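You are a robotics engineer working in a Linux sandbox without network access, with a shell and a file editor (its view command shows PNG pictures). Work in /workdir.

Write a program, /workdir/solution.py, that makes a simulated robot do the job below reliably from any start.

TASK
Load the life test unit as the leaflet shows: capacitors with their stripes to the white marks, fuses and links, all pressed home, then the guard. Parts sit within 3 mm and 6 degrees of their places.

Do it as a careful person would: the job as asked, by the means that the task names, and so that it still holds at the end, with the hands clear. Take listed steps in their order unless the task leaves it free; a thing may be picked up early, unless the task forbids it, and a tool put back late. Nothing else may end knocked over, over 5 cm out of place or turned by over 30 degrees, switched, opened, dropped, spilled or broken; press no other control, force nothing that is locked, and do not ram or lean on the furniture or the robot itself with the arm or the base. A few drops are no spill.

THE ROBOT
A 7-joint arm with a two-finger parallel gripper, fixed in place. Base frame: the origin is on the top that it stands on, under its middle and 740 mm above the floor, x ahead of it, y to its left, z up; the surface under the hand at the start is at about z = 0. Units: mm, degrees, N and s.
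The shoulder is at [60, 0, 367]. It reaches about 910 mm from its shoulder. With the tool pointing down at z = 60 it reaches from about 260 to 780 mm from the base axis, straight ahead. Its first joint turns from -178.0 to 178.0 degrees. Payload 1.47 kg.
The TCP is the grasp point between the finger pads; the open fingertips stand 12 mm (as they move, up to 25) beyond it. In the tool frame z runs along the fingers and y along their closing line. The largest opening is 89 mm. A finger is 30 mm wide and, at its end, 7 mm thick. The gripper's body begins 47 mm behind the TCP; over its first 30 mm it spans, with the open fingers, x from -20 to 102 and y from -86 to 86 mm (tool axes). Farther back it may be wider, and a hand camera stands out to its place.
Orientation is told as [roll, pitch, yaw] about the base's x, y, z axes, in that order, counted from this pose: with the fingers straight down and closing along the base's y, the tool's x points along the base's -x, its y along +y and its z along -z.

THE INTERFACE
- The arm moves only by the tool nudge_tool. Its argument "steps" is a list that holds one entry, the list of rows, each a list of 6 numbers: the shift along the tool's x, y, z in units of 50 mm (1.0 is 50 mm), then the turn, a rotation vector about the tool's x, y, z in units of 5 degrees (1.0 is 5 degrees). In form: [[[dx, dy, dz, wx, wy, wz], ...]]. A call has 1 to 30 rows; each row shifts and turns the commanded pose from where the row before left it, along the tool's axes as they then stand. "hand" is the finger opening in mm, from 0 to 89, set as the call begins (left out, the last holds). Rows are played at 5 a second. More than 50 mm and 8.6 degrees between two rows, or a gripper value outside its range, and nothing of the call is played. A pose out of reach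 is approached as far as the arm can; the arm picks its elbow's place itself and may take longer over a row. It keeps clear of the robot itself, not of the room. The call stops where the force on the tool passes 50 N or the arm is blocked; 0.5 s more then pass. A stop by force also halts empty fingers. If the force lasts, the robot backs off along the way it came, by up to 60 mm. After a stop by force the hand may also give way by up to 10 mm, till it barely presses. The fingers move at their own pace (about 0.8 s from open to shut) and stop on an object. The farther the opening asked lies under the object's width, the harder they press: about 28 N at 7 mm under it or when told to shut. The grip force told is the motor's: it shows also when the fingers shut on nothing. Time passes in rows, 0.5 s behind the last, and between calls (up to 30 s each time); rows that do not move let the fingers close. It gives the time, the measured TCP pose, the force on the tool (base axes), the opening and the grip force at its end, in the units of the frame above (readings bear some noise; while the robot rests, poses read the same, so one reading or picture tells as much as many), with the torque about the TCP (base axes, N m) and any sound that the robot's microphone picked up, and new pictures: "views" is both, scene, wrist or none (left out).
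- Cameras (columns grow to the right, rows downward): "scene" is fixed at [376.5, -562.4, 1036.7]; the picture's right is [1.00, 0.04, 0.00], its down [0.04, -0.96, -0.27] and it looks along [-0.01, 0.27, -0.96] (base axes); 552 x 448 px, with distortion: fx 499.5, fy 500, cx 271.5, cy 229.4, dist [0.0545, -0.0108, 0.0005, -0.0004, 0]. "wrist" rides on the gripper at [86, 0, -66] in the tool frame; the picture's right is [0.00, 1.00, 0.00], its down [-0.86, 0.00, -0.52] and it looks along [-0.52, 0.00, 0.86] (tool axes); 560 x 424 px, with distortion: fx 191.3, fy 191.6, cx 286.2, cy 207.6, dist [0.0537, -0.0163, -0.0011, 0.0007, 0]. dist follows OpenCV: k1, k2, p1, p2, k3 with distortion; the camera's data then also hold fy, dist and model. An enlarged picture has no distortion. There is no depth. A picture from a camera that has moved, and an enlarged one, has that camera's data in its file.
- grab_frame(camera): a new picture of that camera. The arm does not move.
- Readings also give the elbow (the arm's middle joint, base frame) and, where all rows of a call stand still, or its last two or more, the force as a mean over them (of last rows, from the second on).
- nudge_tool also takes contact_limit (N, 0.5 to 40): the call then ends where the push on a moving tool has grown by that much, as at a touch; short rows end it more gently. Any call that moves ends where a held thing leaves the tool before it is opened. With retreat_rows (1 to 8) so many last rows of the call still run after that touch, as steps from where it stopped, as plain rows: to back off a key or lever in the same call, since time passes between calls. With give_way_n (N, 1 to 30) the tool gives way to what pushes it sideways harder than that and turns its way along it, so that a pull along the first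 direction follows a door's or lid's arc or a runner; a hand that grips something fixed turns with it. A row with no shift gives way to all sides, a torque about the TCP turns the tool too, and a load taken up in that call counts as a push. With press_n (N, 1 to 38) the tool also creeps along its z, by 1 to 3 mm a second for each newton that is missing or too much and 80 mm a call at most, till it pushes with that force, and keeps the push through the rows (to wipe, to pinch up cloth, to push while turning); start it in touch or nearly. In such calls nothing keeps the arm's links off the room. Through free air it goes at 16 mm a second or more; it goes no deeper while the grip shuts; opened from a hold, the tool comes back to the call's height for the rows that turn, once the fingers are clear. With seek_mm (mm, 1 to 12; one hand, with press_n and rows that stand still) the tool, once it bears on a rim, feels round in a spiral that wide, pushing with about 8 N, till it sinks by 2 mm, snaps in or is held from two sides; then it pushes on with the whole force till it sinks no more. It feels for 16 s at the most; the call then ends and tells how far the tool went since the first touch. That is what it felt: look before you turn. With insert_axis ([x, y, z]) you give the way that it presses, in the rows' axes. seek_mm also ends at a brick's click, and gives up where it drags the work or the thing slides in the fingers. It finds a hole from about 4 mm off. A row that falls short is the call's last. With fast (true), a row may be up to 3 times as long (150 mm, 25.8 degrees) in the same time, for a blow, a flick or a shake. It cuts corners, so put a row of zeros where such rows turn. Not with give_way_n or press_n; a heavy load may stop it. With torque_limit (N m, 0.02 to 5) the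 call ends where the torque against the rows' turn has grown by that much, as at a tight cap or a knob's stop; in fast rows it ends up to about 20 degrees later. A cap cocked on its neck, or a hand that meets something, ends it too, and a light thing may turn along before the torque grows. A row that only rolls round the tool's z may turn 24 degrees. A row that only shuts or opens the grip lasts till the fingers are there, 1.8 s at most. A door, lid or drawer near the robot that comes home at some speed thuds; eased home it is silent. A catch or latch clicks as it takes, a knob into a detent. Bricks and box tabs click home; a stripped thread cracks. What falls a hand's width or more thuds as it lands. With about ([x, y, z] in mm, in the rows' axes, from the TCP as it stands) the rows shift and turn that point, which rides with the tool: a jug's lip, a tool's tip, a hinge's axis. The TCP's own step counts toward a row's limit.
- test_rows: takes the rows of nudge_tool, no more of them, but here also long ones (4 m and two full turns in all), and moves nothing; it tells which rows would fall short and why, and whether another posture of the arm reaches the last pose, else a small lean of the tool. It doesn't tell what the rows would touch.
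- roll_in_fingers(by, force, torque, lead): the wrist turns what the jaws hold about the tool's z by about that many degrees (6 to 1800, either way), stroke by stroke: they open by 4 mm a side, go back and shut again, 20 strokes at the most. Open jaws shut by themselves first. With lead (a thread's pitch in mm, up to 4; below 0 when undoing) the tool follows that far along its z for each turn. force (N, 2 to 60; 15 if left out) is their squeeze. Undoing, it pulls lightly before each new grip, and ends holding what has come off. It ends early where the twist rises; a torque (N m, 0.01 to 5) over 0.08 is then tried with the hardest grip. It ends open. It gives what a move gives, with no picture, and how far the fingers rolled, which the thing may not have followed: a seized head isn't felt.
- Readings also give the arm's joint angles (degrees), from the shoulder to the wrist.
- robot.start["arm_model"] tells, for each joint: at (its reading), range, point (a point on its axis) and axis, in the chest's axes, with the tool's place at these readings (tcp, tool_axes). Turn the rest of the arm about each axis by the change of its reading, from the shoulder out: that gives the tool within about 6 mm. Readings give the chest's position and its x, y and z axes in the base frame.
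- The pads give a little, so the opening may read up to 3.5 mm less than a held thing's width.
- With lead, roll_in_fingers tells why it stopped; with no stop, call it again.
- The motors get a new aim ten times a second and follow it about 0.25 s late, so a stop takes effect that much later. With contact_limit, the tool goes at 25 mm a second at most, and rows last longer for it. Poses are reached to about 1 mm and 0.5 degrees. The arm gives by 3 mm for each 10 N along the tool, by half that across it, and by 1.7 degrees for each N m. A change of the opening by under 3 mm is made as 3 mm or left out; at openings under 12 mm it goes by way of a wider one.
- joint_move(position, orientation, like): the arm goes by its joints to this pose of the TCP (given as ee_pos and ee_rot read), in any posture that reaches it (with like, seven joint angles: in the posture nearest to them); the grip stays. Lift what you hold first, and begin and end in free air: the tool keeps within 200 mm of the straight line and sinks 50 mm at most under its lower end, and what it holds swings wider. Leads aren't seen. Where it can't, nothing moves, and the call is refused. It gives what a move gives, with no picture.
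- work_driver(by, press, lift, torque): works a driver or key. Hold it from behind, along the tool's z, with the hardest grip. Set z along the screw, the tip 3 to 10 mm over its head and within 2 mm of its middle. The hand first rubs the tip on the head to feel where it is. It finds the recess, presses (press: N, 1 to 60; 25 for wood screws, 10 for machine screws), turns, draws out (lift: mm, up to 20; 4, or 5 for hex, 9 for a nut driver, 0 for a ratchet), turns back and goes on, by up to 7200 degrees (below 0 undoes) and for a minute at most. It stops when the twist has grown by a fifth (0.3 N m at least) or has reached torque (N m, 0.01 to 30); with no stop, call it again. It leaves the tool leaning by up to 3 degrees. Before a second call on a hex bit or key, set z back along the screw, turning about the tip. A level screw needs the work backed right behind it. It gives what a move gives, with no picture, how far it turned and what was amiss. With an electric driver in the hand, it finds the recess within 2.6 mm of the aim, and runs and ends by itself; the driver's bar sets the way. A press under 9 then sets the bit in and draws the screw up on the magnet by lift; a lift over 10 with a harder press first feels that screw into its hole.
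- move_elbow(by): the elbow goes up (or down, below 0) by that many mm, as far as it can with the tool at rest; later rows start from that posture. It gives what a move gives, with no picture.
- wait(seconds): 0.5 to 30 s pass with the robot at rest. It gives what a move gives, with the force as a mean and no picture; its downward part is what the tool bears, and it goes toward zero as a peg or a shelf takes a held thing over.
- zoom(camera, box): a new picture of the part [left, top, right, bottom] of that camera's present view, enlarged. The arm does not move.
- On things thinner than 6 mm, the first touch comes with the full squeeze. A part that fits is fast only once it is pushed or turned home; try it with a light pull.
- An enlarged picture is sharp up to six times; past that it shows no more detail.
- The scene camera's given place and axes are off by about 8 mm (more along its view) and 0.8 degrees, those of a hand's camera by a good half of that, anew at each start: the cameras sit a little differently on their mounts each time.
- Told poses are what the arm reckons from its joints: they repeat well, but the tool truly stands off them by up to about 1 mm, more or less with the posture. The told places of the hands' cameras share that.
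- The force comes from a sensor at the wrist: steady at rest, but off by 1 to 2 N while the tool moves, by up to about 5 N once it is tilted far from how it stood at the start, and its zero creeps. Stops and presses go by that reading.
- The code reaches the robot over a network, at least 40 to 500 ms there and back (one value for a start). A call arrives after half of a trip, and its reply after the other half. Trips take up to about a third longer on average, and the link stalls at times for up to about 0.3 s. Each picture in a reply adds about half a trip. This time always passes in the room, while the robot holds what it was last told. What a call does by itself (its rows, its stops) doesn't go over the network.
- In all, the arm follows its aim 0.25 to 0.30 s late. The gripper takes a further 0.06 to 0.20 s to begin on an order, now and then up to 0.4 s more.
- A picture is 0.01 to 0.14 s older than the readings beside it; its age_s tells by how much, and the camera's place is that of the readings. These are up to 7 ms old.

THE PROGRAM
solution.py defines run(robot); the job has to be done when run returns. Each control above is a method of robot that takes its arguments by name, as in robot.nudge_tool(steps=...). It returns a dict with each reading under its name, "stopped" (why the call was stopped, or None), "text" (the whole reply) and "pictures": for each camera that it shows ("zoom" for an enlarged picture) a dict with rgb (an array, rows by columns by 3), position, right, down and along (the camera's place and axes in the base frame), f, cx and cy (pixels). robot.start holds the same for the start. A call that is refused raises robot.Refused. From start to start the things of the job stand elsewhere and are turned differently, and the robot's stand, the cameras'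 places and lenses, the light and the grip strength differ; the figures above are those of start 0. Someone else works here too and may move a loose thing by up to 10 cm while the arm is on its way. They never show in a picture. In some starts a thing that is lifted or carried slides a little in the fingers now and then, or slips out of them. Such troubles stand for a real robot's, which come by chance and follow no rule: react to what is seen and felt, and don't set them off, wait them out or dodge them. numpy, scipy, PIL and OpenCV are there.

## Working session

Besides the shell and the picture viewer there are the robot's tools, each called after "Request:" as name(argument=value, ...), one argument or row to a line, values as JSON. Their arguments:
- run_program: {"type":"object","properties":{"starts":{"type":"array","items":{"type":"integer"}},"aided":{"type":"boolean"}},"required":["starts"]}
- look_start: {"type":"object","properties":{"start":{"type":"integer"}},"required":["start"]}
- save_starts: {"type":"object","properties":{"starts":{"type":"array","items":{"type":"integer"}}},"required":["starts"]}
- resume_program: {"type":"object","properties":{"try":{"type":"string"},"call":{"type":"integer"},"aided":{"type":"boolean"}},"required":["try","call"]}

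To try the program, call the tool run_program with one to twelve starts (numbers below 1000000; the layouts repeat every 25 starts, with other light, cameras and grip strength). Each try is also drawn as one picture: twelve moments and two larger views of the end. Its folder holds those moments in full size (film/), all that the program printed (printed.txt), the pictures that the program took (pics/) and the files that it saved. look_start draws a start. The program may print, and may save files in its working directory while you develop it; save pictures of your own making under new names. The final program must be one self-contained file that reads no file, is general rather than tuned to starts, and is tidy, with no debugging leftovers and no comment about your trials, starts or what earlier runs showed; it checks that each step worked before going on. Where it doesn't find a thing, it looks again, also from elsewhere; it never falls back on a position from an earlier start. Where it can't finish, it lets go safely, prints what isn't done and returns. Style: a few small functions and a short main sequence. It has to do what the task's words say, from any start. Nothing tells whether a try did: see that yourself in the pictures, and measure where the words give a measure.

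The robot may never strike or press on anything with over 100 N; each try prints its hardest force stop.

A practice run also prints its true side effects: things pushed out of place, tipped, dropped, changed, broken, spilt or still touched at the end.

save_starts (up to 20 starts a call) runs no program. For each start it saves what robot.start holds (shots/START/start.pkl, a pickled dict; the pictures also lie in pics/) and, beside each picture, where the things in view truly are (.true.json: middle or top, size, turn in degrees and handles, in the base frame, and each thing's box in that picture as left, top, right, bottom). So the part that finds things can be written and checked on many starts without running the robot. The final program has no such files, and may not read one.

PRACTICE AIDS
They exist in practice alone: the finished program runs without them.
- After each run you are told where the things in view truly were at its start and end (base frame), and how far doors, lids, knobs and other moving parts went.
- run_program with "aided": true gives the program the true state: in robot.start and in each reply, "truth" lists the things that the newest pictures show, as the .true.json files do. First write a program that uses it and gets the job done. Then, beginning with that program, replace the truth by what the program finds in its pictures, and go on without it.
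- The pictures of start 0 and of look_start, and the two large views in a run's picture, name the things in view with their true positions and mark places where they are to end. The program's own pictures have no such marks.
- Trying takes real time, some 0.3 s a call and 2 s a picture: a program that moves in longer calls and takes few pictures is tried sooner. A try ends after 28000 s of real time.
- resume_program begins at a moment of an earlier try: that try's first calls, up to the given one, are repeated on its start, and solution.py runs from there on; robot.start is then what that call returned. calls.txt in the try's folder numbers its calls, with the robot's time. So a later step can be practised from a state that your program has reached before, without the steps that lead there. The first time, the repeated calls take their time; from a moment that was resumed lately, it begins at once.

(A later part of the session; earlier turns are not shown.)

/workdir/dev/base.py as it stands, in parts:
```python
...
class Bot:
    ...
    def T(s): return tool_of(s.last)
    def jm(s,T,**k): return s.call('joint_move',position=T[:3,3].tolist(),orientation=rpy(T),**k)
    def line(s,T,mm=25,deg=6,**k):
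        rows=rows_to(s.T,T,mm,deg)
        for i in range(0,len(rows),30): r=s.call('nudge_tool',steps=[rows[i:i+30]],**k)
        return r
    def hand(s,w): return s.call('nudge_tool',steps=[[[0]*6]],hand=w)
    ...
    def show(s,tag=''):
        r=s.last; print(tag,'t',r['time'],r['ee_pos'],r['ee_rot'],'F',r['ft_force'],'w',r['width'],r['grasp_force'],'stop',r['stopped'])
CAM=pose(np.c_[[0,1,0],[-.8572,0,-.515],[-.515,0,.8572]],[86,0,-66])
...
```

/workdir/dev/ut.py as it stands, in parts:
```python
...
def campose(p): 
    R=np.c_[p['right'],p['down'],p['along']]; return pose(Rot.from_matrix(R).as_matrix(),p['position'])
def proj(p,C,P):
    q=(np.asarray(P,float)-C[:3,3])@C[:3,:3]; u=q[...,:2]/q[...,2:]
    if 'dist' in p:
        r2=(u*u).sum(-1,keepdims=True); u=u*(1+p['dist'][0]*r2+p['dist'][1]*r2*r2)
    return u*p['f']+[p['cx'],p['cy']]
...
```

View /workdir/dev/a.png

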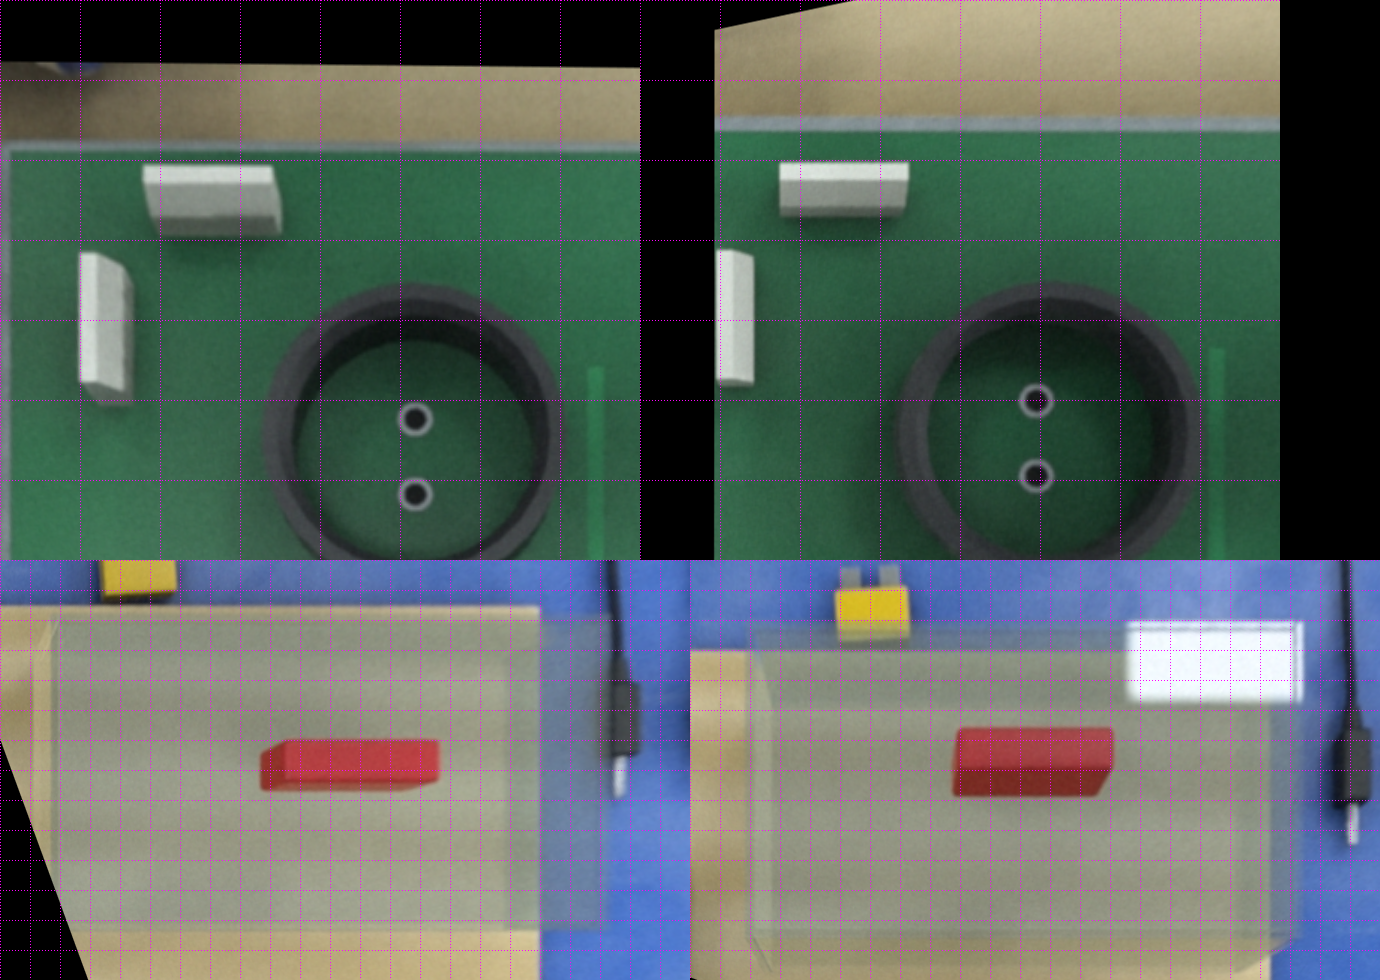

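```bash
mkdir -p /workdir/src; cd /workdir/src; cat > a_geometry.py <<'E'
"""Load the life test unit: capacitors, fuses, links, then the guard.

All lengths are in mm. Poses are 4 x 4 matrices; most helpers also take stacks of them.
"""
from collections import namedtuple

import cv2
import numpy as np
from scipy.optimize import least_squares
from scipy.spatial.transform import Rotation


class Setback(Exception):
    """A step did not work; the caller may look again and try anew."""


# ---------------------------------------------------------------- poses and solids

DOWN = np.diag([-1.0, 1.0, -1.0])
UP = np.array([0.0, 0.0, 1.0])
RANDOM = np.random.default_rng(0)


def pose(R=np.eye(3), p=(0, 0, 0)):
    R, p = np.asarray(R, float), np.asarray(p, float)
    T = np.zeros(np.broadcast_shapes(R.shape[:-2], p.shape[:-1]) + (4, 4))
    T[..., :3, :3], T[..., :3, 3], T[..., 3, 3] = R, p, 1
    return T


def shift(x=0.0, y=0.0, z=0.0):
    return pose(p=np.stack(np.broadcast_arrays(x, y, z), -1))


def rotation(vector):
    vector = np.asarray(vector, float)
    return Rotation.from_rotvec(vector.reshape(-1, 3)).as_matrix().reshape(vector.shape + (3,))


def turn(axis, degrees):
    return pose(rotation(np.radians(degrees)[..., None] * np.eye(3)["xyz".index(axis)]))


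def twist(v):
    """The pose for a shift (mm) and a rotation vector (degrees)."""
    return pose(rotation(np.radians(v[..., 3:])), v[..., :3])


def untwist(T):
    vector = Rotation.from_matrix(T[..., :3, :3].reshape(-1, 3, 3)).as_rotvec(degrees=True)
    return np.concatenate([T[..., :3, 3], vector.reshape(T.shape[:-2] + (3,))], -1)


def inverse(T):
    R = np.swapaxes(T[..., :3, :3], -1, -2)
    return pose(R, -(R @ T[..., :3, 3:])[..., 0])


def apply(T, points):
    """Carry n x 3 points by one pose, or by each of a stack of poses."""
    return np.asarray(points, float) @ np.swapaxes(T[..., :3, :3], -1, -2) + T[..., None, :3, 3]


def flat(x, y, yaw, z=0.0):
    return shift(x, y, z) @ turn("z", yaw)


def heading(T):
    return np.degrees(np.arctan2(T[..., 1, 0], T[..., 0, 0]))


def norm(v):
    return np.sqrt((np.asarray(v, float) ** 2).sum(-1))


def apart(A, B):
    """Distance (mm) and angle (degrees) between two poses."""
    d = untwist(inverse(A) @ B)
    return norm(d[..., :3]), norm(d[..., 3:])


def grid(*axes):
    return np.stack(np.meshgrid(*axes, indexing="ij"), -1).reshape(-1, len(axes)).astype(float)


Solid = namedtuple("Solid", "pose half round")


def block(frame, x, y, length, width, low, high, round=False):
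    """An upright box, or a cylinder, in the given frame."""
    return Solid(frame @ shift(x, y, (low + high) / 2), np.array([length, width, high - low]) / 2, round)


def distance(solid, points):
    q = (points - solid.pose[:3, 3]) @ solid.pose[:3, :3]
    if solid.round:
        q = np.stack([np.hypot(q[..., 0], q[..., 1]), q[..., 2]], -1)
    q = np.abs(q) - solid.half[int(solid.round):]
    return norm(np.maximum(q, 0)) + np.minimum(q.max(-1), 0)


def clearance(centres, radii, solids, far=40.0):
    """The least gap between each set of spheres and the solids, counted up to `far`."""
    sets = centres.reshape((-1,) + centres.shape[-2:])
    gap = np.full(len(sets), far)
    middle = sets.mean(1)
    reach = (norm(sets - middle[:, None]) + radii).max(1)
    for solid in solids:
        near = np.flatnonzero(distance(solid, middle) - reach < gap)
        gap[near] = np.minimum(gap[near], (distance(solid, sets[near]) - radii).min(-1))
    return gap.reshape(centres.shape[:-2])


E
cat > b_things.py <<'E'
# ---------------------------------------------------------------- the things of the job

# A part's frame lies in the middle of its body: z up as fitted, x across, the stripe towards -y.
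Kind = namedtuple("Kind", "name family size pin_length")
BLUE = Kind("blue capacitor", "capacitor", (30, 30, 40), 6)
BROWN = Kind("brown capacitor", "capacitor", (25, 25, 32), 6)
YELLOW = Kind("yellow fuse", "fuse", (29, 9, 22), 10)
RED = Kind("red fuse", "fuse", (29, 9, 22), 10)
ORANGE = Kind("orange fuse", "fuse", (29, 9, 22), 10)
LINK = Kind("link", "link", (30, 11, 22), 12)
GUARD = Kind("guard", "guard", (50, 12, 18), 0)

# The sockets in the leaflet's order: kind, place on the unit, height of the seat above the table.
Socket = namedtuple("Socket", "kind x y z")
SOCKETS = [Socket(BLUE, -58, 55, 34.5), Socket(BROWN, 0, 55, 34.5), Socket(BLUE, 58, 55, 34.5),
           Socket(BROWN, -58, 5, 34.5), Socket(BLUE, 0, 5, 34.5), Socket(BROWN, 58, 5, 34.5),
           Socket(YELLOW, -58, -49, 40), Socket(RED, 0, -49, 40), Socket(ORANGE, 58, -49, 40),
           Socket(LINK, -29, -83, 41), Socket(LINK, 29, -83, 41)]
BOARD_TOP, PCB_TOP, COLLAR_TOP, RING_TOP, SLOT_TOP = 12.0, 34.5, 45.7, 20.0, 25.0
RINGS = [(-295, -30, 32), (-235, -30, 27), (-175, -30, 32), (-295, 60, 27), (-235, 60, 32), (-175, 60, 27)]
SLOTS = [(175, -25, 36, 13), (235, -25, 36, 13), (295, -25, 36, 13), (190, -80, 35, 16), (260, -80, 35, 16)]
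LEAFLET_SIZE, LEAFLET_LEAN = (420, 305), 30

ROOM = [block(np.eye(4), 0, 0, 4000, 4000, -200, 0)]
STAND = [block(np.eye(4), 0, 45, 280, 352, 75, 100), block(np.eye(4), 0, 0, 214, 214, 0, 75, True),
         block(np.eye(4), 60, 0, 130, 130, 100, 420, True), block(np.eye(4), -80, 165, 110, 110, 100, 1500, True)]


def kit_solids(kit):
    return ([block(kit, 0, 0, 700, 320, 0, BOARD_TOP)]
            + [block(kit, x, y, d, d, 0, RING_TOP, True) for x, y, d in RINGS]
            + [block(kit, x, y, a, b, 0, SLOT_TOP) for x, y, a, b in SLOTS])


def unit_solids(unit):
    solids = [block(unit, 0, 0, 230, 200, 0, PCB_TOP)]
    for kind, x, y, z in SOCKETS:
        if kind.family == "capacitor":
            solids.append(block(unit, x, y, kind.size[0] + 8, kind.size[0] + 8, 0, COLLAR_TOP, True))
        else:
            solids.append(block(unit, x, y, 37, 18, 0, z))
    for sx, sy in grid([-1, 1], [-1, 1]):
        solids += [block(unit, 84 * sx, 30 + 57 * sy, 17, 6, 0, 47), block(unit, 98 * sx, 30 + 40 * sy, 6, 17, 0, 47)]
    return solids


def leaflet_solids(foot):
    """`foot` lies at the middle of the leaflet's lower edge, with y towards its back."""
    width, height = LEAFLET_SIZE
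    return [block(foot @ turn("x", -LEAFLET_LEAN), 0, 60, width + 20, 126, -20, height + 8)]


def part_solids(kind, T):
    width, depth, height = kind.size
    if kind is GUARD:
        return [block(T, 0, 0, width, depth, -9, 9), block(T, 0, 0, 190, 108, -63, -9)]
    pins = (12, 12) if kind.family == "capacitor" else (24, 4)
    return [block(T, 0, 0, width, depth, -height / 2, height / 2, kind.family == "capacitor"),
            block(T, 0, 0, *pins, -height / 2 - kind.pin_length, -height / 2)]


def seat(unit, socket):
    """The pose of a part that is pressed home in this socket."""
    return unit @ shift(socket.x, socket.y, socket.z + socket.kind.size[2] / 2)


E
cat > c_arm.py <<'E'
# ---------------------------------------------------------------- the arm and its hand

def fingertip(opening):
    """How far the fingertips stand beyond the TCP; they swing on 55 mm links."""
    return np.sqrt(55.0 ** 2 - (opening / 2 - 9) ** 2) - 30.3


def finger_spheres(opening, shut_to=None):
    """Spheres (x, y, z, radius) that cover both fingers while they shut from one opening to another."""
    spheres = []
    for width in {opening, opening if shut_to is None else shut_to}:
        pad = [(x, y, z, 1.5) for x, y, z in grid(np.linspace(-14.5, 14.5, 7), [1.5, 5.5], [-1.5, -6])]
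        back = [(x, 7, z, 7) for x, z in grid([-9, 0, 9], [-17, -26, -35, -46])]
        edge = [(x, y, z, 2) for x, y, z in grid([-14, 14], [2, 12], [-12, -19, -27, -37])]
        link = [(0, 14 + 7.5 * i, -47 - 6.5 * i, 8) for i in range(5)]
        finger = np.array(pad + back + edge + link) + [0, width / 2, fingertip(width), 0]
        spheres += [finger, finger * [1, -1, 1, 1]]
    return np.concatenate(spheres)


PALM = np.array([(x * (14 + 0.12 * (-59 - z)), y, z, 13) for x, y, z in
                 grid([-1, 1], [-39, -20, 0, 20, 39], [-59, -78, -98, -120, -142])]
                + [(0, 0, -168, 48), (93, 0, -84, 21), (72, 0, -101, 9), (57, 0, -113, 9)])


def hand_spheres(opening, shut_to=None):
    return np.concatenate([finger_spheres(opening, shut_to), PALM])


def gap_of(spheres, T, solids):
    return clearance(apply(T, spheres[:, :3]), spheres[:, 3], solids)


class Arm:
    """Kinematics from robot.start['arm_model']; joint angles are in degrees."""

    def __init__(self, start):
        model = start["arm_model"]
        chest = pose(np.transpose(start["chest axes"]), start["chest position"])
        self.zero, self.limits = np.array(model["at"]), np.array(model["range"]).T
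        self.points = apply(chest, model["point"])
        self.axes = np.array(model["axis"]) @ chest[:3, :3].T
        self.axes /= norm(self.axes)[:, None]
        self.tool = tool_pose(start)
        shoulder, _, _, elbow, wrist, _, flange = self.points
        fore = self.axes[4] * np.sign(self.axes[4] @ (elbow - wrist))
        back = self.axes[6] * np.sign(self.axes[6] @ (flange - self.tool[:3, 3]))
        self.links = ([(2, shoulder + (elbow - shoulder) * s, 65) for s in (0.45, 0.7, 1)]
                      + [(3, (elbow + wrist + 240 * fore) / 2, 62)]
                      + [(4, wrist + s * fore, 50) for s in (240, 180, 120, 60)] + [(4, wrist, 52)]
                      + [(5, flange + s * back, 47) for s in (50, 90, 125)])
        self.radii = np.array([link[2] for link in self.links], float)

    def chain(self, q):
        """The motion of each link since the start, for a stack of postures."""
        R = rotation(np.radians(q - self.zero)[..., None] * self.axes)
        steps = pose(R, self.points - (R @ self.points[..., None])[..., 0])
        for i in range(1, 7):
            steps[:, i] = steps[:, i - 1] @ steps[:, i]
        return steps

    def forward(self, q):
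        return self.chain(q)[:, 6] @ self.tool

    def solve(self, targets, q, rounds=45):
        """Damped least squares from the postures q; also tells which of them arrived."""
        q = np.array(q, float)
        low, high = self.limits[0] + 5, self.limits[1] - 5
        low[3] = 24
        for step in range(rounds + 1):
            chain = self.chain(q)
            T = chain[:, 6] @ self.tool
            spin = untwist(targets @ inverse(T))[:, 3:]
            error = np.concatenate([targets[..., :3, 3] - T[:, :3, 3], 4 * spin], 1)
            if step == rounds or norm(error).max() < 0.1:
                break
            axes = (chain[..., :3, :3] @ self.axes[..., None])[..., 0]
            points = (chain[..., :3, :3] @ self.points[..., None])[..., 0] + chain[..., :3, 3]
            J = np.concatenate([np.radians(np.cross(axes, T[:, None, :3, 3] - points)), 4 * axes], 2)
            J[((q <= low) & ((J @ error[..., None])[..., 0] < 0)) | ((q >= high) & ((J @ error[..., None])[..., 0] > 0))] = 0
            change = (J @ np.linalg.solve(np.swapaxes(J, 1, 2) @ J + 0.05 * np.eye(6), error[..., None]))[..., 0]
            q += change / np.maximum(1, np.abs(change).max(1, keepdims=True) / 25)
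            if step < rounds // 2 and rounds > 20:
                q[:, ::2] = (q[:, ::2] + 180) % 360 - 180
                q[:, 1::2] = np.clip(q[:, 1::2], low[1::2], high[1::2])
            else:
                q = np.clip(q, low, high)
        return q, norm(error) < 1.0

    def room(self, q, solids):
        """The least gap between the arm's links and the solids, its stand or its own hand."""
        chain = self.chain(q)
        centres = np.stack([apply(chain[:, i], [c])[:, 0] for i, c, _ in self.links], 1)
        palm = apply(chain[:, 6] @ self.tool, [(0, 0, -100), (93, 0, -84), (0, 0, -10), (0, 0, -230)])
        own = norm(palm[:, :, None] - centres[:, None, :4]) - self.radii[:4] - np.array([60, 25, 50, 50])[:, None]
        camera = norm(palm[:, 1:2] - centres[:, 4:9]) - self.radii[4:9] - 22
        return np.min([clearance(centres[:, 1:], self.radii[1:], solids + STAND), own.min((1, 2)), camera.min(1)], 0)

    def postures(self, targets, solids, near):
        """For each target the handiest clear posture, and its cost (infinite where there is none)."""
        seeds = np.array([(-0.7 * a, 25, a, 105, b, c, 0) for a, b, c in
                          [(0, 0, 50), (0, 80, 70), (0, -80, 70), (0, 0, -30), (0, 0, 130),
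                           (60, -40, 70), (-60, 40, 70), (0, 170, 40)]], float)
        wrist = apply(targets, [(0, 0, -250)])[:, 0] - self.points[0]
        q = np.tile(np.vstack([seeds, near]), (len(targets), 1, 1))
        q[:, :-1, 0] += np.degrees(np.arctan2(wrist[:, 1], wrist[:, 0]))[:, None]
        q, each = q.reshape(-1, 7), np.repeat(targets, q.shape[1], 0)
        q[:, 6] = (q[:, 6] + heading(inverse(self.forward(q)) @ each) + 180) % 360 - 180
        q, arrived = self.solve(each, q)
        room = self.room(q, solids)
        margin = np.minimum(q - self.limits[0], self.limits[1] - q)
        cost = (np.abs(q - near).max(1) / 150 + np.abs(q[:, 2]) / 90 + (np.maximum(25 - margin, 0) / 12).sum(1)
                + (40 - room) / 15 + np.maximum(50 - q[:, 3], 0) / 15 + np.maximum(np.abs(q[:, 4]) - 120, 0) / 60)
        cost = np.where(arrived & (room > 6), cost, np.inf).reshape(len(targets), -1)
        best = cost.argmin(1)
        return q.reshape(len(targets), -1, 7)[np.arange(len(targets)), best], cost.min(1)

    def route(self, start, goal, spheres, solids):
        """Postures to pass so that straight runs of the joints keep clear; the goal comes last."""
        def gaps(q):
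            return np.minimum(self.room(q, solids), gap_of(spheres, self.forward(q), solids + STAND))

        def clear(a, b):
            steps = np.linspace(0, 1, int(np.abs(b - a).max() / 2.5) + 3)[:, None]
            q = a + (b - a) * steps
            ends = norm(self.forward(q)[:, None, :3, 3] - places)
            return (gaps(q) > np.minimum(22, (slack + 0.2 * ends).min(1))).all()

        places = self.forward(np.array([start, goal]))[:, :3, 3]
        slack = np.minimum(gaps(np.array([start, goal])), 22) - 4
        if clear(start, goal):
            return [goal]
        ends = np.array([start, goal])
        lifted = [self.solve(shift(z=rise) @ self.forward(ends), ends, 20)[0] for rise in (60, 140, 240)]
        firsts, lasts = [start] + [q[0] for q in lifted], [goal] + [q[1] for q in lifted]
        pairs = sorted(((i, j) for i in range(4) for j in range(4)), key=sum)[1:]
        for i, j in pairs:
            if clear(firsts[i], lasts[j]) and clear(start, firsts[i]) and clear(lasts[j], goal):
                return [firsts[i]][:i] + [lasts[j]][:j] + [goal]
        vias = (start + goal) / 2 + RANDOM.normal(size=(300, 7)) * [30, 25, 30, 25, 50, 35, 20] + [0, -20, 0, -10, 0, 0, 0]
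        vias = np.clip(vias, self.limits[0] + 25, self.limits[1] - 25)
        for via in vias[gaps(vias) > 39][:25]:
            ups = [next((i for i in range(4) if clear(q[i], via) and clear(q[0], q[i])), None) for q in (firsts, lasts)]
            if None not in ups:
                return [firsts[ups[0]]][:ups[0]] + [via] + [lasts[ups[1]]][:ups[1]] + [goal]
        raise Setback("no clear way for the arm")


def tool_pose(reading):
    return pose(Rotation.from_euler("xyz", reading["ee_rot"], degrees=True).as_matrix() @ DOWN, reading["ee_pos"])


class Hand:
    """The robot's controls, in terms of poses."""

    def __init__(self, robot):
        self.robot, self.reading, self.arm = robot, robot.start, Arm(robot.start)
        self.load = np.zeros((0, 4))

    def call(self, control, **arguments):
        try:
            reply = getattr(self.robot, control)(**arguments)
        except self.robot.Refused as refusal:
            raise Setback(f"{control} was refused: {refusal}") from None
        if "ee_pos" in reply:
            self.reading = reply
        return reply

    @property
    def pose(self):
        return tool_pose(self.reading)

    @property
    def joints(self):
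        return np.array(self.reading["joint angles"])

    @property
    def width(self):
        return self.reading["width"]

    def rest(self):
        return np.array(self.call("wait", seconds=0.5)["ft_force"])

    def grip(self, opening):
        self.call("nudge_tool", steps=[[[0] * 6]], hand=float(opening))

    def line(self, target, pace=20.0, **options):
        """Go straight to the target by `pace` mm a row; tells why it stopped, if it did."""
        way = untwist(inverse(self.pose) @ target)
        count = int(max(norm(way[:3]) / pace, norm(way[3:]) / 5)) + 1
        shifts = way[:3] / count @ rotation(np.radians(way[3:]) * np.arange(count)[:, None] / count)
        rows = np.c_[shifts / 50, np.tile(way[3:] / count / 5, (count, 1))].tolist()
        for first in range(0, count, 30):
            stopped = self.call("nudge_tool", steps=[rows[first:first + 30]], **options)["stopped"]
            if stopped:
                return stopped
        return None

    def travel(self, target, solids, posture=None):
        """Go by the joints to a pose in free air, round whatever is in the way."""
        if posture is None:
            (posture,), (cost,) = self.arm.postures(target[None], solids, self.joints)
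            if not np.isfinite(cost):
                raise Setback("the pose is out of reach")
        spheres = np.concatenate([hand_spheres(self.width), self.load])
        for via in self.arm.route(self.joints, posture, spheres, solids):
            for q in self.legs(self.joints, via):
                T = target if np.array_equal(q, posture) else self.arm.forward(q[None])[0]
                angles = Rotation.from_matrix(T[:3, :3] @ DOWN).as_euler("xyz", degrees=True)
                reply = self.call("joint_move", position=T[:3, 3].tolist(), orientation=angles.tolist(), like=q.tolist())
                if reply["stopped"]:
                    raise Setback(f"the arm was stopped on its way: {reply['stopped']}")

    def legs(self, a, b):
        """Split a run of the joints till each piece is nearly straight, as joint_move wants it."""
        steps = np.linspace(0, 1, 11)[:, None]
        way = self.arm.forward(a + (b - a) * steps)[:, :3, 3]
        bulge = norm(way - (way[0] + (way[-1] - way[0]) * steps)).max()
        if bulge < 130 and way[:, 2].min() > min(way[0, 2], way[-1, 2]) - 30:
            return [b]
        return self.legs(a, (a + b) / 2) + self.legs((a + b) / 2, b)


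E
cat > /workdir/dev/lib.py <<'E'
import glob,pickle,json,time,os
for _f in sorted(glob.glob('/workdir/src/[a-y]_*.py')): exec(compile(open(_f).read(),_f,'exec'))
np.set_printoptions(precision=2,suppress=True,linewidth=170)
def wr(n,im): cv2.imwrite('/workdir/dev/'+n,np.ascontiguousarray(np.clip(im,0,255).astype('u1')[:,:,::-1]))
def start_of(s): return pickle.load(open(f'/workdir/shots/{s}/start.pkl','rb'))
def truth_of(s):
    return [t for t in json.load(open(f'/workdir/shots/{s}/pics/000_scene.true.json'))['things']]
def tile(ims,cols):
    ims=list(ims)
    while len(ims)%cols: ims.append(ims[0]*0)
    return np.vstack([np.hstack(ims[i:i+cols]) for i in range(0,len(ims),cols)])
E
cd /workdir/dev; cat > t.py <<'E'
from lib import *
st,log=pickle.load(open('/workdir/runs/006_start3/log.pkl','rb'))
arm=Arm(st)
R=[l[2] for l in log if l[0]=='joint_move']
q=np.array([r['joint angles'] for r in R]); T=np.array([tool_pose(r) for r in R])
print(apart(arm.forward(q),T))
t=time.time(); qq,c=arm.postures(T,ROOM,q[0]); print(time.time()-t); print(np.c_[qq,c])
P=grid(np.arange(160,921,40),[0],[40])
for pit in (0,30,-30,-50):
  for yaw in (0,90,180):
    Ts=pose(p=P)@turn('y',pit)@turn('z',yaw)@pose(DOWN); qq,c=arm.postures(Ts,ROOM,q[0]); ok=np.isfinite(c)&(gap_of(hand_spheres(40),Ts,STAND)>3); print(pit,yaw,P[ok,0].min(),P[ok,0].max(),ok.sum())
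ims=[]
import ut
for s in (0,1,5,7,10,11,16,19):
    p=start_of(s)['pictures']['scene']; im=p['rgb'].copy(); C=ut.campose(p)
    u=ut.proj(p,C,[(140,-131,100),(140,221,100),(-140,221,100),(-140,-131,100)]); cv2.polylines(im,[u.astype('i4')],True,(255,0,255))
    u=ut.proj(p,C,[(-80,165,100),(-80,165,400)]); cv2.polylines(im,[u.astype('i4')],True,(255,255,0))
    ims.append(cv2.resize(im,None,fx=.75,fy=.75,interpolation=cv2.INTER_AREA))
wr('a.png',tile(ims,4))
E
python3 t.py
```

```text
(array([0.44, 0.74, 1.07, 0.15, 0.14, 0.65, 0.17, 0.72, 0.92, 0.42, 0.39, 0.4 , 0.27, 0.95]), array([0.09, 0.1 , 0.12, 0.03, 0.13, 0.06, 0.08, 0.08, 0.14, 0.07, 0.05, 0.14, 0.05, 0.07]))
0.03258013725280762
[[  54.23   40.77  -39.21  136.91 -156.36   74.55 -138.46    1.57]
 [  34.18   65.39  -25.32  123.69   23.46  -89.81  -43.56    3.13]
 [  64.37   89.68  -55.21  128.67   35.76  -72.33  -96.44    2.09]
 [  48.14  -28.39  -28.19  149.17   -9.77   65.82 -151.42    1.41]
 [  46.07  -33.23   -0.48  155.71   -8.05   64.63  139.36    1.86]
 [  20.62  -35.82    0.36  155.52    3.94   69.5    19.2     1.07]
 [ -33.89   50.82   52.72   83.55  -47.33   58.14 -151.99    1.48]
 [  -0.24   47.64   -0.08   66.56   -0.15   65.74 -110.14    1.04]
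 [ -29.41   39.65   59.41   87.96  -39.75   58.32 -163.48    2.56]
 [   4.5    36.03    4.94   71.37   11.03   65.72  114.21    1.74]
 [  -0.3   -32.93   -0.    133.89    0.09  103.94   -0.44    1.04]
 [   5.67  -46.41  -32.71  136.25   -8.94  106.05   35.16    1.52]
 [  24.04   11.54    5.57   84.43   12.02   76.94  117.25    1.77]
 [  36.53   -0.96    1.07  101.39    3.57   64.97  166.68    3.44]]
0 0 280.0 760.0 13
0 90 240.0 760.0 14
0 180 200.0 760.0 15
30 0 200.0 640.0 12
30 90 200.0 640.0 12
30 180 160.0 640.0 13
-30 0 320.0 880.0 15
-30 90 320.0 880.0 15
-30 180 320.0 880.0 15
-50 0 400.0 880.0 13
-50 90 400.0 880.0 13
-50 180 400.0 880.0 13
```

View /workdir/dev/a.png

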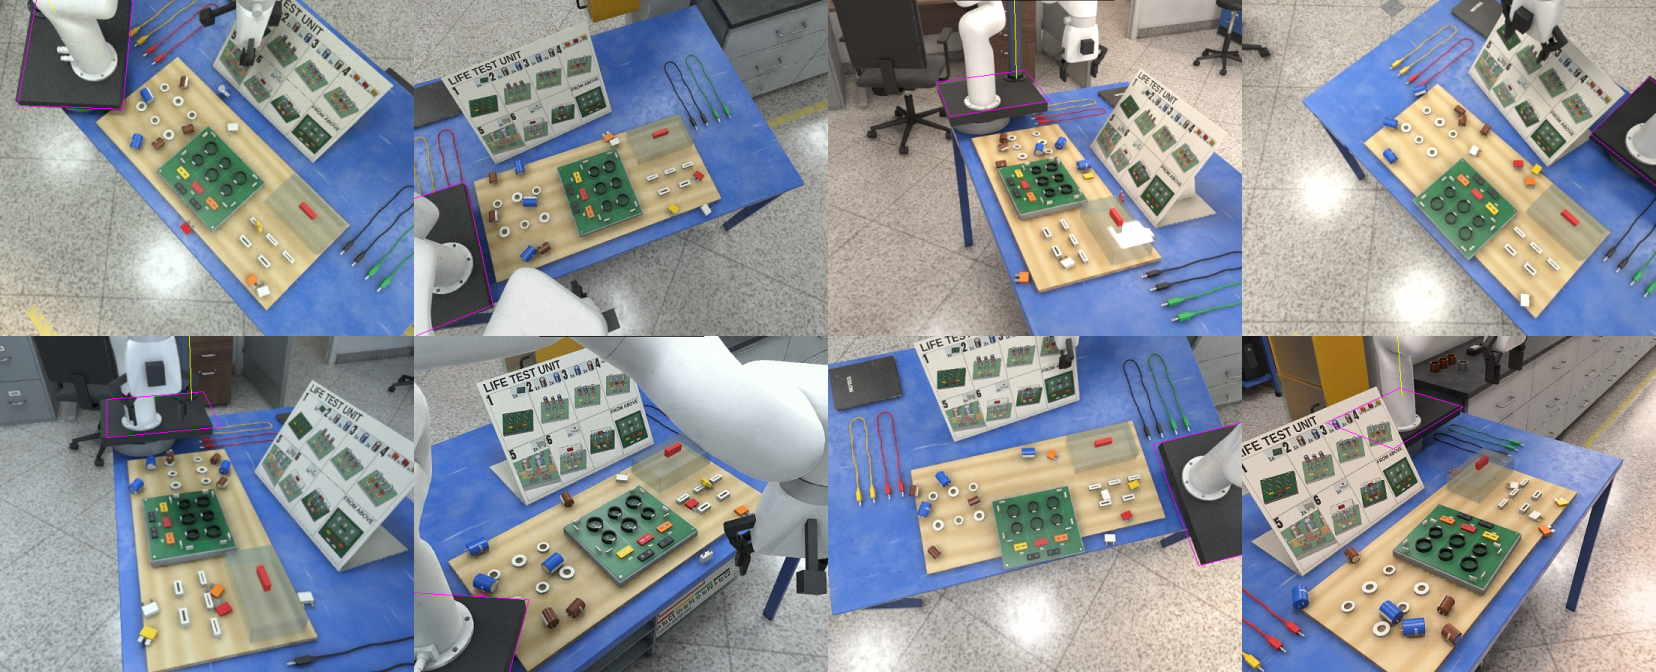

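```bash
cd /workdir/src; cat > d_camera.py <<'E'
# ---------------------------------------------------------------- cameras

class View:
    """A picture with its camera; `mount` corrects the told place and `gains` the colour cast."""

    def __init__(self, picture, mount=np.eye(4), gains=1.0):
        axes = np.c_[picture["right"], picture["down"], picture["along"]]
        self.told = pose(Rotation.from_matrix(axes).as_matrix(), picture["position"])
        self.pose = self.told @ mount
        self.rgb = (picture["rgb"] * np.float32(gains)).astype(np.float32)
        self.f, self.centre = picture["f"], np.array([picture["cx"], picture["cy"]])
        self.bend = picture.get("dist", (0.0, 0.0))[:2]
        self.size = np.array(self.rgb.shape[1::-1])

    def depth(self, points):
        return (points - self.pose[:3, 3]) @ self.pose[:3, 2]

    def project(self, points):
        q = (np.asarray(points, float) - self.pose[:3, 3]) @ self.pose[:3, :3]
        u = q[..., :2] / np.maximum(q[..., 2:], 1.0)
        r2 = np.minimum((u * u).sum(-1, keepdims=True), 3.0)
        return u * (1 + self.bend[0] * r2 + self.bend[1] * r2 * r2) * self.f + self.centre

    def at_height(self, pixel, z):
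        ray = self.pose[:3, :3] @ np.append((pixel - self.centre) / self.f, 1)
        return self.pose[:3, 3] + ray * (z - self.pose[2, 3]) / ray[2]

    def shows(self, pixels, border=0):
        return ((pixels >= border) & (pixels <= self.size - 1 - border)).all(-1)

    def plan(self, frame, half, scale, image=None):
        """The picture laid out flat on the frame's x-y plane, with columns along x and rows along y."""
        x, y = (np.arange(-round(h * scale), round(h * scale) + 1) / scale for h in half)
        points = frame[:3, 3] + x[None, :, None] * frame[:3, 0] + y[:, None, None] * frame[:3, 1]
        return sample(self.rgb if image is None else image, self.project(points))


def sample(image, pixels):
    """The image's values at these pixels; zero outside it."""
    places = np.clip(pixels, -9, 9999).astype(np.float32).reshape(-1, pixels.shape[-2], 2)
    values = [cv2.remap(image, places[i:i + 30000], None, cv2.INTER_LINEAR) for i in range(0, len(places), 30000)]
    return np.concatenate(values).reshape(pixels.shape[:-1] + image.shape[2:])


def blur(image, sigma):
    return cv2.GaussianBlur(np.asarray(image, np.float32), (0, 0), float(sigma))


def ramp(values, zero, one):
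    return np.clip((values - zero) / (one - zero), 0, 1).astype(np.float32)


def tints(rgb):
    """Redness and blueness against green, free of the brightness, and the brightness itself."""
    logs = np.log(rgb + 8)
    return logs[..., 0] - logs[..., 1], logs[..., 2] - logs[..., 1], rgb.max(-1)


def shade(rgb, name):
    """How much each pixel, from 0 to 1, has the colour of this material."""
    red, blue, light = tints(rgb)
    rules = {"pcb": lambda: ramp(red, -0.15, -0.35) * ramp(blue, 0.0, -0.12),
             "wood": lambda: ramp(red - blue, 0.2, 0.35) * ramp(red, 0.45, 0.3) * ramp(blue, -0.9, -0.7) * ramp(red, -0.1, 0),
             "table": lambda: ramp(blue - red, 0.25, 0.5) * ramp(blue, 0.05, 0.2),
             "white": lambda: ramp(np.abs(red - blue), 0.3, 0.15) * ramp(np.abs(red), 0.25, 0.12) * ramp(light, 70, 110),
             "blue": lambda: ramp(blue - red, 1.1, 1.45) * ramp(blue, 0.5, 0.7),
             "brown": lambda: ramp(red, 0.25, 0.42) * ramp(red, 1.1, 0.85) * ramp(blue + 0.5 * red, -0.25, -0.08),
             "yellow": lambda: ramp(blue, -0.6, -0.85) * ramp(red, 0.42, 0.3),
             "orange": lambda: ramp(blue, -0.42, -0.62) * ramp(red, 0.32, 0.45),
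             "red": lambda: ramp(red, 0.6, 0.9) * ramp(blue, -0.4, -0.2)}
    return rules[name]() * ramp(light, 15, 30)


class Eye:
    """Takes pictures and knows where the hand must stand for them."""

    def __init__(self, hand):
        self.hand, self.mount, self.gains = hand, np.eye(4), 1.0
        self.lens = View(hand.robot.start["pictures"]["wrist"])
        self.on_tool = inverse(hand.pose) @ self.lens.told

    def scene(self):
        return View(self.hand.call("grab_frame", camera="scene")["pictures"]["scene"])

    def snap(self, point, span):
        """An enlarged wrist picture that shows about `span` mm round the point."""
        self.lens.pose = self.hand.pose @ self.on_tool @ self.mount
        height = np.clip(span * self.lens.f / max(self.lens.depth(point), 30), self.lens.size[1] / 6, self.lens.size[1] / 1.25)
        half = self.lens.size / self.lens.size[1] * height / 2
        middle = np.clip(self.lens.project(point), half, self.lens.size - half)
        box = np.r_[middle - half, middle + half].tolist()
        return View(self.hand.call("zoom", camera="wrist", box=box)["pictures"]["zoom"], self.mount, self.gains)

    def tool_at(self, view):
        """The tool's pose when the picture was taken."""
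        return view.told @ inverse(self.on_tool)

    def stations(self, point, sights, ranges, lifts=(8, 20)):
        """Tool poses that show the point along each line of sight, clear above the fingers, at any roll."""
        poses = []
        for sight in sights:
            side = np.cross(sight, [1, 0.01, 0])
            frame = pose(np.c_[side / norm(side), np.cross(sight, side) / norm(side), sight], point)
            for roll, far, lift in grid(np.arange(0, 360, 30), ranges, lifts):
                poses.append(frame @ shift(z=-far) @ turn("z", roll) @ turn("x", -lift) @ inverse(self.on_tool))
        return np.array(poses)

    def look(self, point, span, sights, ranges, solids, wish=None):
        """Picture the point from the handiest station that is clear and has a free line of sight."""
        hand, poses = self.hand, self.stations(point, sights, ranges)
        lenses = (poses @ self.on_tool)[:, :3, 3]
        lines = point + (lenses - point)[:, None] * np.linspace(0.2, 1, 17)[:, None]
        spheres = np.concatenate([hand_spheres(hand.width), hand.load])
        free = (gap_of(spheres, poses, solids + STAND) > 24) & (clearance(lines, np.zeros(17), solids + STAND) > 12)
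        poses = poses[free]
        effort = apart(hand.pose, poses)[1] / 200 + (1 + poses[:, 2, 2]) * 2 + (0 if wish is None else wish(poses))
        order = np.argsort(effort)
        for batch in np.array_split(order, len(order) // 60 + 1):
            if not len(batch):
                break
            postures, costs = hand.arm.postures(poses[batch], solids, hand.joints)
            for i in np.argsort(costs + effort[batch])[:min(3, np.isfinite(costs).sum())]:
                try:
                    hand.travel(poses[batch[i]], solids, postures[i])
                except Setback:
                    continue
                hand.rest()
                return self.snap(point, span)
        raise Setback("no place to look from")


def sight(lean, bearing):
    """A line of sight that looks down, `lean` degrees off the vertical, towards the bearing."""
    return (turn("z", bearing) @ turn("y", -lean))[:3, :3] @ -UP


def sights_round(*leans, step=45):
    return [sight(lean, bearing) for lean in leans for bearing in (range(0, 360, step) if lean else [0])]


E
cat > e_bench.py <<'E'
# ---------------------------------------------------------------- finding the unit, the board and the leaflet

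def drawing(half, scale, shapes):
    """A template from (x, y, length, width, value) rectangles; a width of 0 makes a disc."""
    x, y = np.meshgrid(*(np.arange(-round(h * scale), round(h * scale) + 1) / scale for h in half))
    image = np.zeros(x.shape, np.float32)
    for cx, cy, length, width, value in shapes:
        inset = (np.minimum(length / 2 - np.abs(x - cx), width / 2 - np.abs(y - cy)) if width
                 else length / 2 - np.hypot(x - cx, y - cy))
        image += (value - image) * np.clip(inset * scale + 0.5, 0, 1)
    return image


def peak(scores):
    """The best score and its place, in pixels from the middle."""
    row, column = np.unravel_index(scores.argmax(), scores.shape)
    place = np.array([column, row], float)
    if 0 < row < scores.shape[0] - 1 and 0 < column < scores.shape[1] - 1:
        for axis, (a, b, c) in enumerate([scores[row, column - 1:column + 2], scores[row - 1:row + 2, column]]):
            place[axis] += (a - c) / (2 * min(a - 2 * b + c, -1e-9))
    return scores.max(), place - (np.array(scores.shape[::-1]) - 1) / 2


def search_plan(view, layers, half, scale, guess, radius, yaws):
    """Where on the bench the (material, height, shapes) layers fit best; returns a score up to 1 and the frame."""
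    smooth = blur(view.rgb, max(0.5, 0.4 * view.f / view.depth(guess[:3, 3]) / scale))
    prepared = [(shade(smooth, name), z, drawing(half, scale, shapes)) for name, z, shapes in layers]
    full = sum(np.maximum(template, 0).sum() for _, _, template in prepared)
    best = (-np.inf, guess)
    for yaw in yaws:
        frame = guess @ turn("z", yaw)
        scores = sum(cv2.matchTemplate(view.plan(frame @ shift(z=z), np.add(half, radius), scale, mask), template, cv2.TM_CCORR)
                     for mask, z, template in prepared)
        score, place = peak(scores / full)
        if score > best[0]:
            best = (score, frame @ shift(*place / scale))
    return best


def search_unit(view, guess, radius, yaws=np.arange(0, 360, 6)):
    pcb = [(0, 0, 270, 240, -1), (0, 0, 228, 198, 1)] + [(s.x, s.y, 37, 18, -1) for s in SOCKETS[6:]]
    layers = [("pcb", PCB_TOP, pcb)] + [(s.kind.name.split()[0], s.z, [(s.x, s.y, 36, 17, 10)]) for s in SOCKETS[6:9]]
    _, frame = search_plan(view, layers, (135, 120), 0.2, guess, radius, yaws)
    return search_plan(view, layers, (135, 120), 0.7, frame, 12, np.arange(-5, 5.1, 1))


def search_kit(view, guess):
    outline = [(0, 0, 760, 380, -1), (0, 0, 700, 320, 1), (0, 0, 330, 320, 0.3), (243, 85, 200, 130, 0)]
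    holders = [(x, y, d, 0, 6) for x, y, d in RINGS] + [(*slot, 6) for slot in SLOTS]
    layers = [("wood", BOARD_TOP, outline), ("table", 0, [(0, 0, 760, 380, 1), (0, 0, 700, 320, -1)]),
              ("white", 22, holders)]
    _, frame = search_plan(view, layers, (380, 190), 0.15, guess, 220, np.arange(0, 360, 3))
    return search_plan(view, layers, (380, 190), 0.5, frame, 15, np.arange(-3, 3.1, 0.5))


Landmark = namedtuple("Landmark", "point half shapes")


def socket_landmarks(socket):
    kind, x, y, z = socket
    if kind.family == "capacitor":
        holes = [shape for dy in (-5, 5) for shape in [(0, dy, 4.4, 0, 1), (0, dy, 2.6, 0, -1)]]
        return [Landmark((x, y, z), (4, 9), holes),
                Landmark((x, y - kind.size[0] / 2 - 2.8, COLLAR_TOP), (8, 3.5), [(0, 0, 10.6, 3.2, 1)])]
    if kind.family == "fuse":
        return [Landmark((x, y, z), (21, 12), [(0, 0, 36.6, 17.6, 1)])]
    return [Landmark((x, y, z), (15, 5), [shape for dx in (-10, 10) for shape in [(dx, 0, 6.8, 0, 1), (dx, 0, 5, 0, 0)]])]


def holder_landmarks():
    return ([Landmark((x, y, RING_TOP), (11.5, 11.5), [(0, 0, d, 0, 1), (0, 0, 16, 0, 0)]) for x, y, d in RINGS]
            + [Landmark((x, y, SLOT_TOP), (16, b / 2 - 1), [(0, 0, a, b, 1), (0, 0, 26, b - 10, 0)]) for x, y, a, b in SLOTS])


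def spot(view, frame, landmarks, radius, scale=5):
    """The landmarks that show within `radius` of their places, and their pixels."""
    points, pixels = [], []
    for point, half, shapes in landmarks:
        patch = frame @ shift(*point)
        if not view.shows(view.project(apply(patch, grid([-half[0], half[0]], [-half[1], half[1]], [0]))), 3).all():
            continue
        plan = view.plan(patch, np.add(half, radius), scale)
        grey = plan[..., 0] if half[0] > 20 else plan[..., 2] if half[0] > 11 else plan.mean(2)
        score, place = peak(cv2.matchTemplate(grey, blur(drawing(half, scale, shapes), 0.3 * scale), cv2.TM_CCOEFF_NORMED))
        if score > 0.62 and np.abs(place).max() < radius * scale - 1:
            points.append(point)
            pixels.append(view.project(apply(patch, [(*place / scale, 0)])[0]))
    return np.reshape(points, (-1, 3)), np.reshape(pixels, (-1, 2))


def align(views, frame, landmarks, radii, least=4):
    """Move a frame on the bench till its landmarks fall on what the views show."""
    for radius in radii:
        found = [(view, *spot(view, frame, landmarks, radius)) for view in views]
        points = np.concatenate([p for _, p, _ in found])
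        if len(points) < least:
            raise Setback("too few landmarks are in sight")
        seen = np.array([view.at_height(u, p[2]) for view, ps, us in found for p, u in zip(ps, us)])
        fit = least_squares(lambda v: np.r_[(apply(frame @ flat(*v), points) - seen)[:, :2].ravel(), 0.2 * v[2]],
                            np.zeros(3), loss="soft_l1", f_scale=0.3)
        frame = frame @ flat(*fit.x)
    if (norm(fit.fun[:-1].reshape(-1, 2)) < 1.2).sum() < least:
        raise Setback("the landmarks do not agree")
    return frame


def calibrate(views, unit):
    """From several views of the unit: the wrist camera's true seat on the hand, and the unit's frame."""
    landmarks = [mark for socket in SOCKETS for mark in socket_landmarks(socket)]
    frames = [search_unit(view, unit, 40, np.arange(-6, 7, 3))[1] for view in views]
    state = np.zeros(10)

    def unpack(v):
        return twist(v[:6]), unit @ flat(*v[6:9], v[9])

    def errors(v):
        mount, frame = unpack(v)
        rows = [v[:6] * [0.08, 0.08, 0.08, 0.4, 0.4, 0.4], v[9:] * 3]
        for view, (points, pixels) in zip(views, found):
            view.pose = view.told @ mount
            rows.append((view.project(apply(frame, points)) - pixels).ravel())
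        return np.concatenate(rows)

    for radius in (4, 2.5, 1.5):
        found = [spot(view, frame, landmarks, radius) for view, frame in zip(views, frames)]
        state = least_squares(errors, state, loss="soft_l1", f_scale=0.5).x
        misfit = np.abs(errors(state)[7:])
        frames = [unpack(state)[1]] * len(views)
    if sum(len(points) >= 6 for points, _ in found) < 3 or np.median(misfit) > 0.8:
        raise Setback("the wrist camera could not be calibrated on the unit")
    marks = apply(frames[0], [socket_landmarks(socket)[1].point for socket in SOCKETS[:6]])
    white = np.concatenate([sample(view.rgb, view.project(marks)) for view in views])
    white = white[white.min(1) > 60]
    return unpack(state)[0], flat(*frames[0][:2, 3], heading(frames[0])), np.median(white[:, 1:2] / white, 0)


def search_leaflet(views, kit):
    """The leaflet stands behind the board; its pale sheet is matched in its own leaning plane."""
    width, height = LEAFLET_SIZE
    masks = [2 * shade(blur(view.rgb, 1.5), "white") - shade(view.rgb, "table") for view in views]
    rim = np.linspace(-1, 1, 15)
    edge = np.array([(width / 2 * s, 0, 0, 0, 0, 1) for s in np.r_[rim, rim]]
                    + [(width / 2 * side, 0, height * 0.3 * (1 + s), -side, 0, 0) for s in rim for side in (-1, 1)])

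    def scores(states, band):
        sheets = kit @ flat(*states.T) @ turn("x", -LEAFLET_LEAN)
        inner, outer = (apply(sheets, edge[:, :3] + sign * band * edge[:, 3:]) for sign in (1, -1))
        total = 0
        for view, mask in zip(views, masks):
            a, b = view.project(inner), view.project(outer)
            total = total + ((sample(mask, a) - sample(mask, b)) * (view.shows(a) & view.shows(b))).mean(1)
        return total / len(views)

    states = grid(np.arange(-260, 261, 14), np.arange(170, 361, 7), np.arange(-24, 25, 3))
    for band, spread in ((9, 0), (6, 4), (4, 2), (3, 1)):
        states = states + RANDOM.normal(size=states.shape) * [1.5, 1, 0.3] * spread
        score = scores(states, band)
        states = np.repeat(states[np.argsort(-score)[:15]], 40, 0)
    return score.max(), kit @ flat(*states[0])


E
cd ../dev; cat > t.py <<'E'
from lib import *
for s in list(range(27))+[50]:
    st=start_of(s); v=View(st['pictures']['scene']); tr={t['name']:t for t in truth_of(s)}
    t=time.time()
    g=flat(*v.at_height(v.centre,0)[:2],0)
    su,U=search_unit(v,g,450); sk,K=search_kit(v,U); sl,L=search_leaflet([v],K)
    u=tr['life test unit']; gd=tr['clear guard']; Kt=flat(*gd['centre'][:2],gd['yaw'])@shift(-243,-85)
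    o=f"{s} u {su:.2f} {U[:2,3]-u['centre'][:2]} {(heading(U)-u['yaw']+180)%360-180:.1f} k {sk:.2f} {K[:2,3]-Kt[:2,3]} {(heading(K)-gd['yaw']+180)%360-180:.1f} l {sl:.2f} {(inverse(K)@L)[:2,3].round()} {heading(inverse(K)@L):.0f}"
    if 'leaflet' in tr:
        l=tr['leaflet']; Lt=flat(*l['centre'][:2],l['yaw'])@shift(0,-96); o+=f" err {(inverse(Lt)@L)[:2,3].round()} {heading(inverse(Lt)@L):.0f}"
    print(o,round(time.time()-t,1))
E
python3 t.py
```

```text
0 u 0.67 [-8.55  7.6 ] -0.0 k 0.72 [-8.83  7.92] -0.0 l 2.00 [-43. 224.] -1 err [-8.  4.] -1 3.2
1 u 0.75 [-3.49 -2.01] 0.0 k 0.69 [-4.02 -1.94] -0.0 l 2.13 [-67. 229.] 7 2.9
2 u 0.68 [-3.48 -5.16] 0.0 k 0.61 [-2.34 -6.2 ] 0.0 l 2.56 [ -1. 245.] -10 err [ 4. -5.] -0 2.9
3 u 0.74 [-4.29  9.53] 0.0 k 0.68 [-7.15  9.25] 0.5 l 2.08 [ 59. 246.] 4 err [ 2. 18.] 0 3.0
4 u 0.68 [11.86 -2.43] 0.0 k 0.65 [12.32 -2.51] 0.5 l 1.88 [ 36. 225.] 5 err [14.  0.] 0 3.0
5 u 0.65 [ 5.13 -2.33] 1.0 k 0.66 [ 7.36 -2.85] 0.5 l 1.87 [ 29. 208.] -0 err [ 2. -4.] 1 3.1
6 u 0.69 [ 4.2 12.7] 1.0 k 0.68 [ 6.78 12.52] 1.0 l 1.96 [ 34. 227.] -9 2.9
7 u 0.67 [0.05 3.35] 0.0 k 0.74 [-0.72  2.88] 1.0 l 1.73 [-111.  235.] -10 err [-8.  2.] 1 3.1
8 u 0.72 [-8.24 -0.53] 0.0 k 0.67 [-9.03 -1.44] 0.0 l 2.08 [-77. 232.] -1 err [-14.   4.] -0 3.2
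9 u 0.73 [-4.39 -9.69] -1.0 k 0.70 [ -3.8 -12.1] -0.5 l 2.42 [-16. 225.] -2 err [  8. -10.] -1 3.1
10 u 0.69 [ -6.48 -13.07] 1.0 k 0.54 [ -5.54 -13.27] 1.0 l 1.69 [-14. 256.] 9 3.0
11 u 0.51 [-4.9   4.49] -1.0 k 0.51 [-0.91  3.85] -0.5 l 2.22 [ 86. 210.] -2 3.1
12 u 0.60 [ -4.19 -12.87] -1.0 k 0.60 [  0.5 -12.9] 1.0 l 2.03 [  2. 213.] 1 err [ -0. -12.] 0 3.2
13 u 0.53 [-7.47 14.05] -1.0 k 0.55 [-4.72 11.17] -0.5 l 1.97 [-33. 223.] -6 3.5
14 u 0.74 [14.37  7.84] 0.0 k 0.59 [16.63  8.64] -0.5 l 2.71 [ -8. 221.] -0 3.5
15 u 0.59 [0.04 6.44] -1.0 k 0.65 [-1.98  7.21] -0.0 l 1.96 [ -6. 248.] -1 err [-3.  7.] 1 3.3
16 u 0.60 [-14.13  -3.46] -1.0 k 0.69 [-34.01  -9.45] -1.5 l 2.01 [ 10. 256.] 7 err [24.  9.] -0 3.3
17 u 0.63 [ 0.92 15.79] 0.0 k 0.72 [ 1.22 15.35] 0.0 l 2.04 [-100.  228.] -6 err [ 0. 18.] -0 3.3
18 u 0.66 [-12.2   2.1] -1.0 k 0.68 [-11.86   1.11] -0.5 l 1.76 [-69. 220.] -3 err [-17.   2.] -0 3.3
19 u 0.70 [-5.36  3.19] 1.0 k 0.63 [-5.57 -0.32] 0.5 l 1.94 [-68. 213.] -2 3.6
20 u 0.67 [0.64 2.5 ] -1.0 k 0.64 [0.8  2.31] -1.0 l 1.84 [-15. 247.] 4 3.5
21 u 0.75 [10.96  5.98] 0.0 k 0.70 [12.08  5.73] 0.0 l 2.35 [ 74. 243.] -5 err [13. 11.] 0 3.5
22 u 0.70 [-2.95 23.38] 1.0 k 0.72 [-3.15 23.83] 0.5 l 1.97 [-49. 244.] -5 3.6
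23 u 0.62 [-10.15  -3.66] 1.0 k 0.69 [-8.71 -5.73] 0.5 l 2.38 [ 90. 238.] 15 err [-12. -11.] 1 3.4
24 u 0.47 [-4.52 -6.08] 1.0 k 0.70 [-4.05 -7.58] 0.0 l 2.50 [111. 231.] 6 err [-1. -8.] -0 3.4
25 u 0.75 [ -9.08 -11.72] -1.0 k 0.59 [ -9.45 -13.38] -0.5 l 2.61 [-47. 217.] -0 3.5
26 u 0.65 [3.29 3.83] 0.0 k 0.50 [4.01 5.65] 1.0 l 2.03 [-68. 226.] 7 3.5
50 u 0.63 [16.15 -2.74] 1.0 k 0.73 [17.56 -4.48] 0.5 l 2.59 [-49. 218.] -0 err [12.  7.] 0 3.6
```

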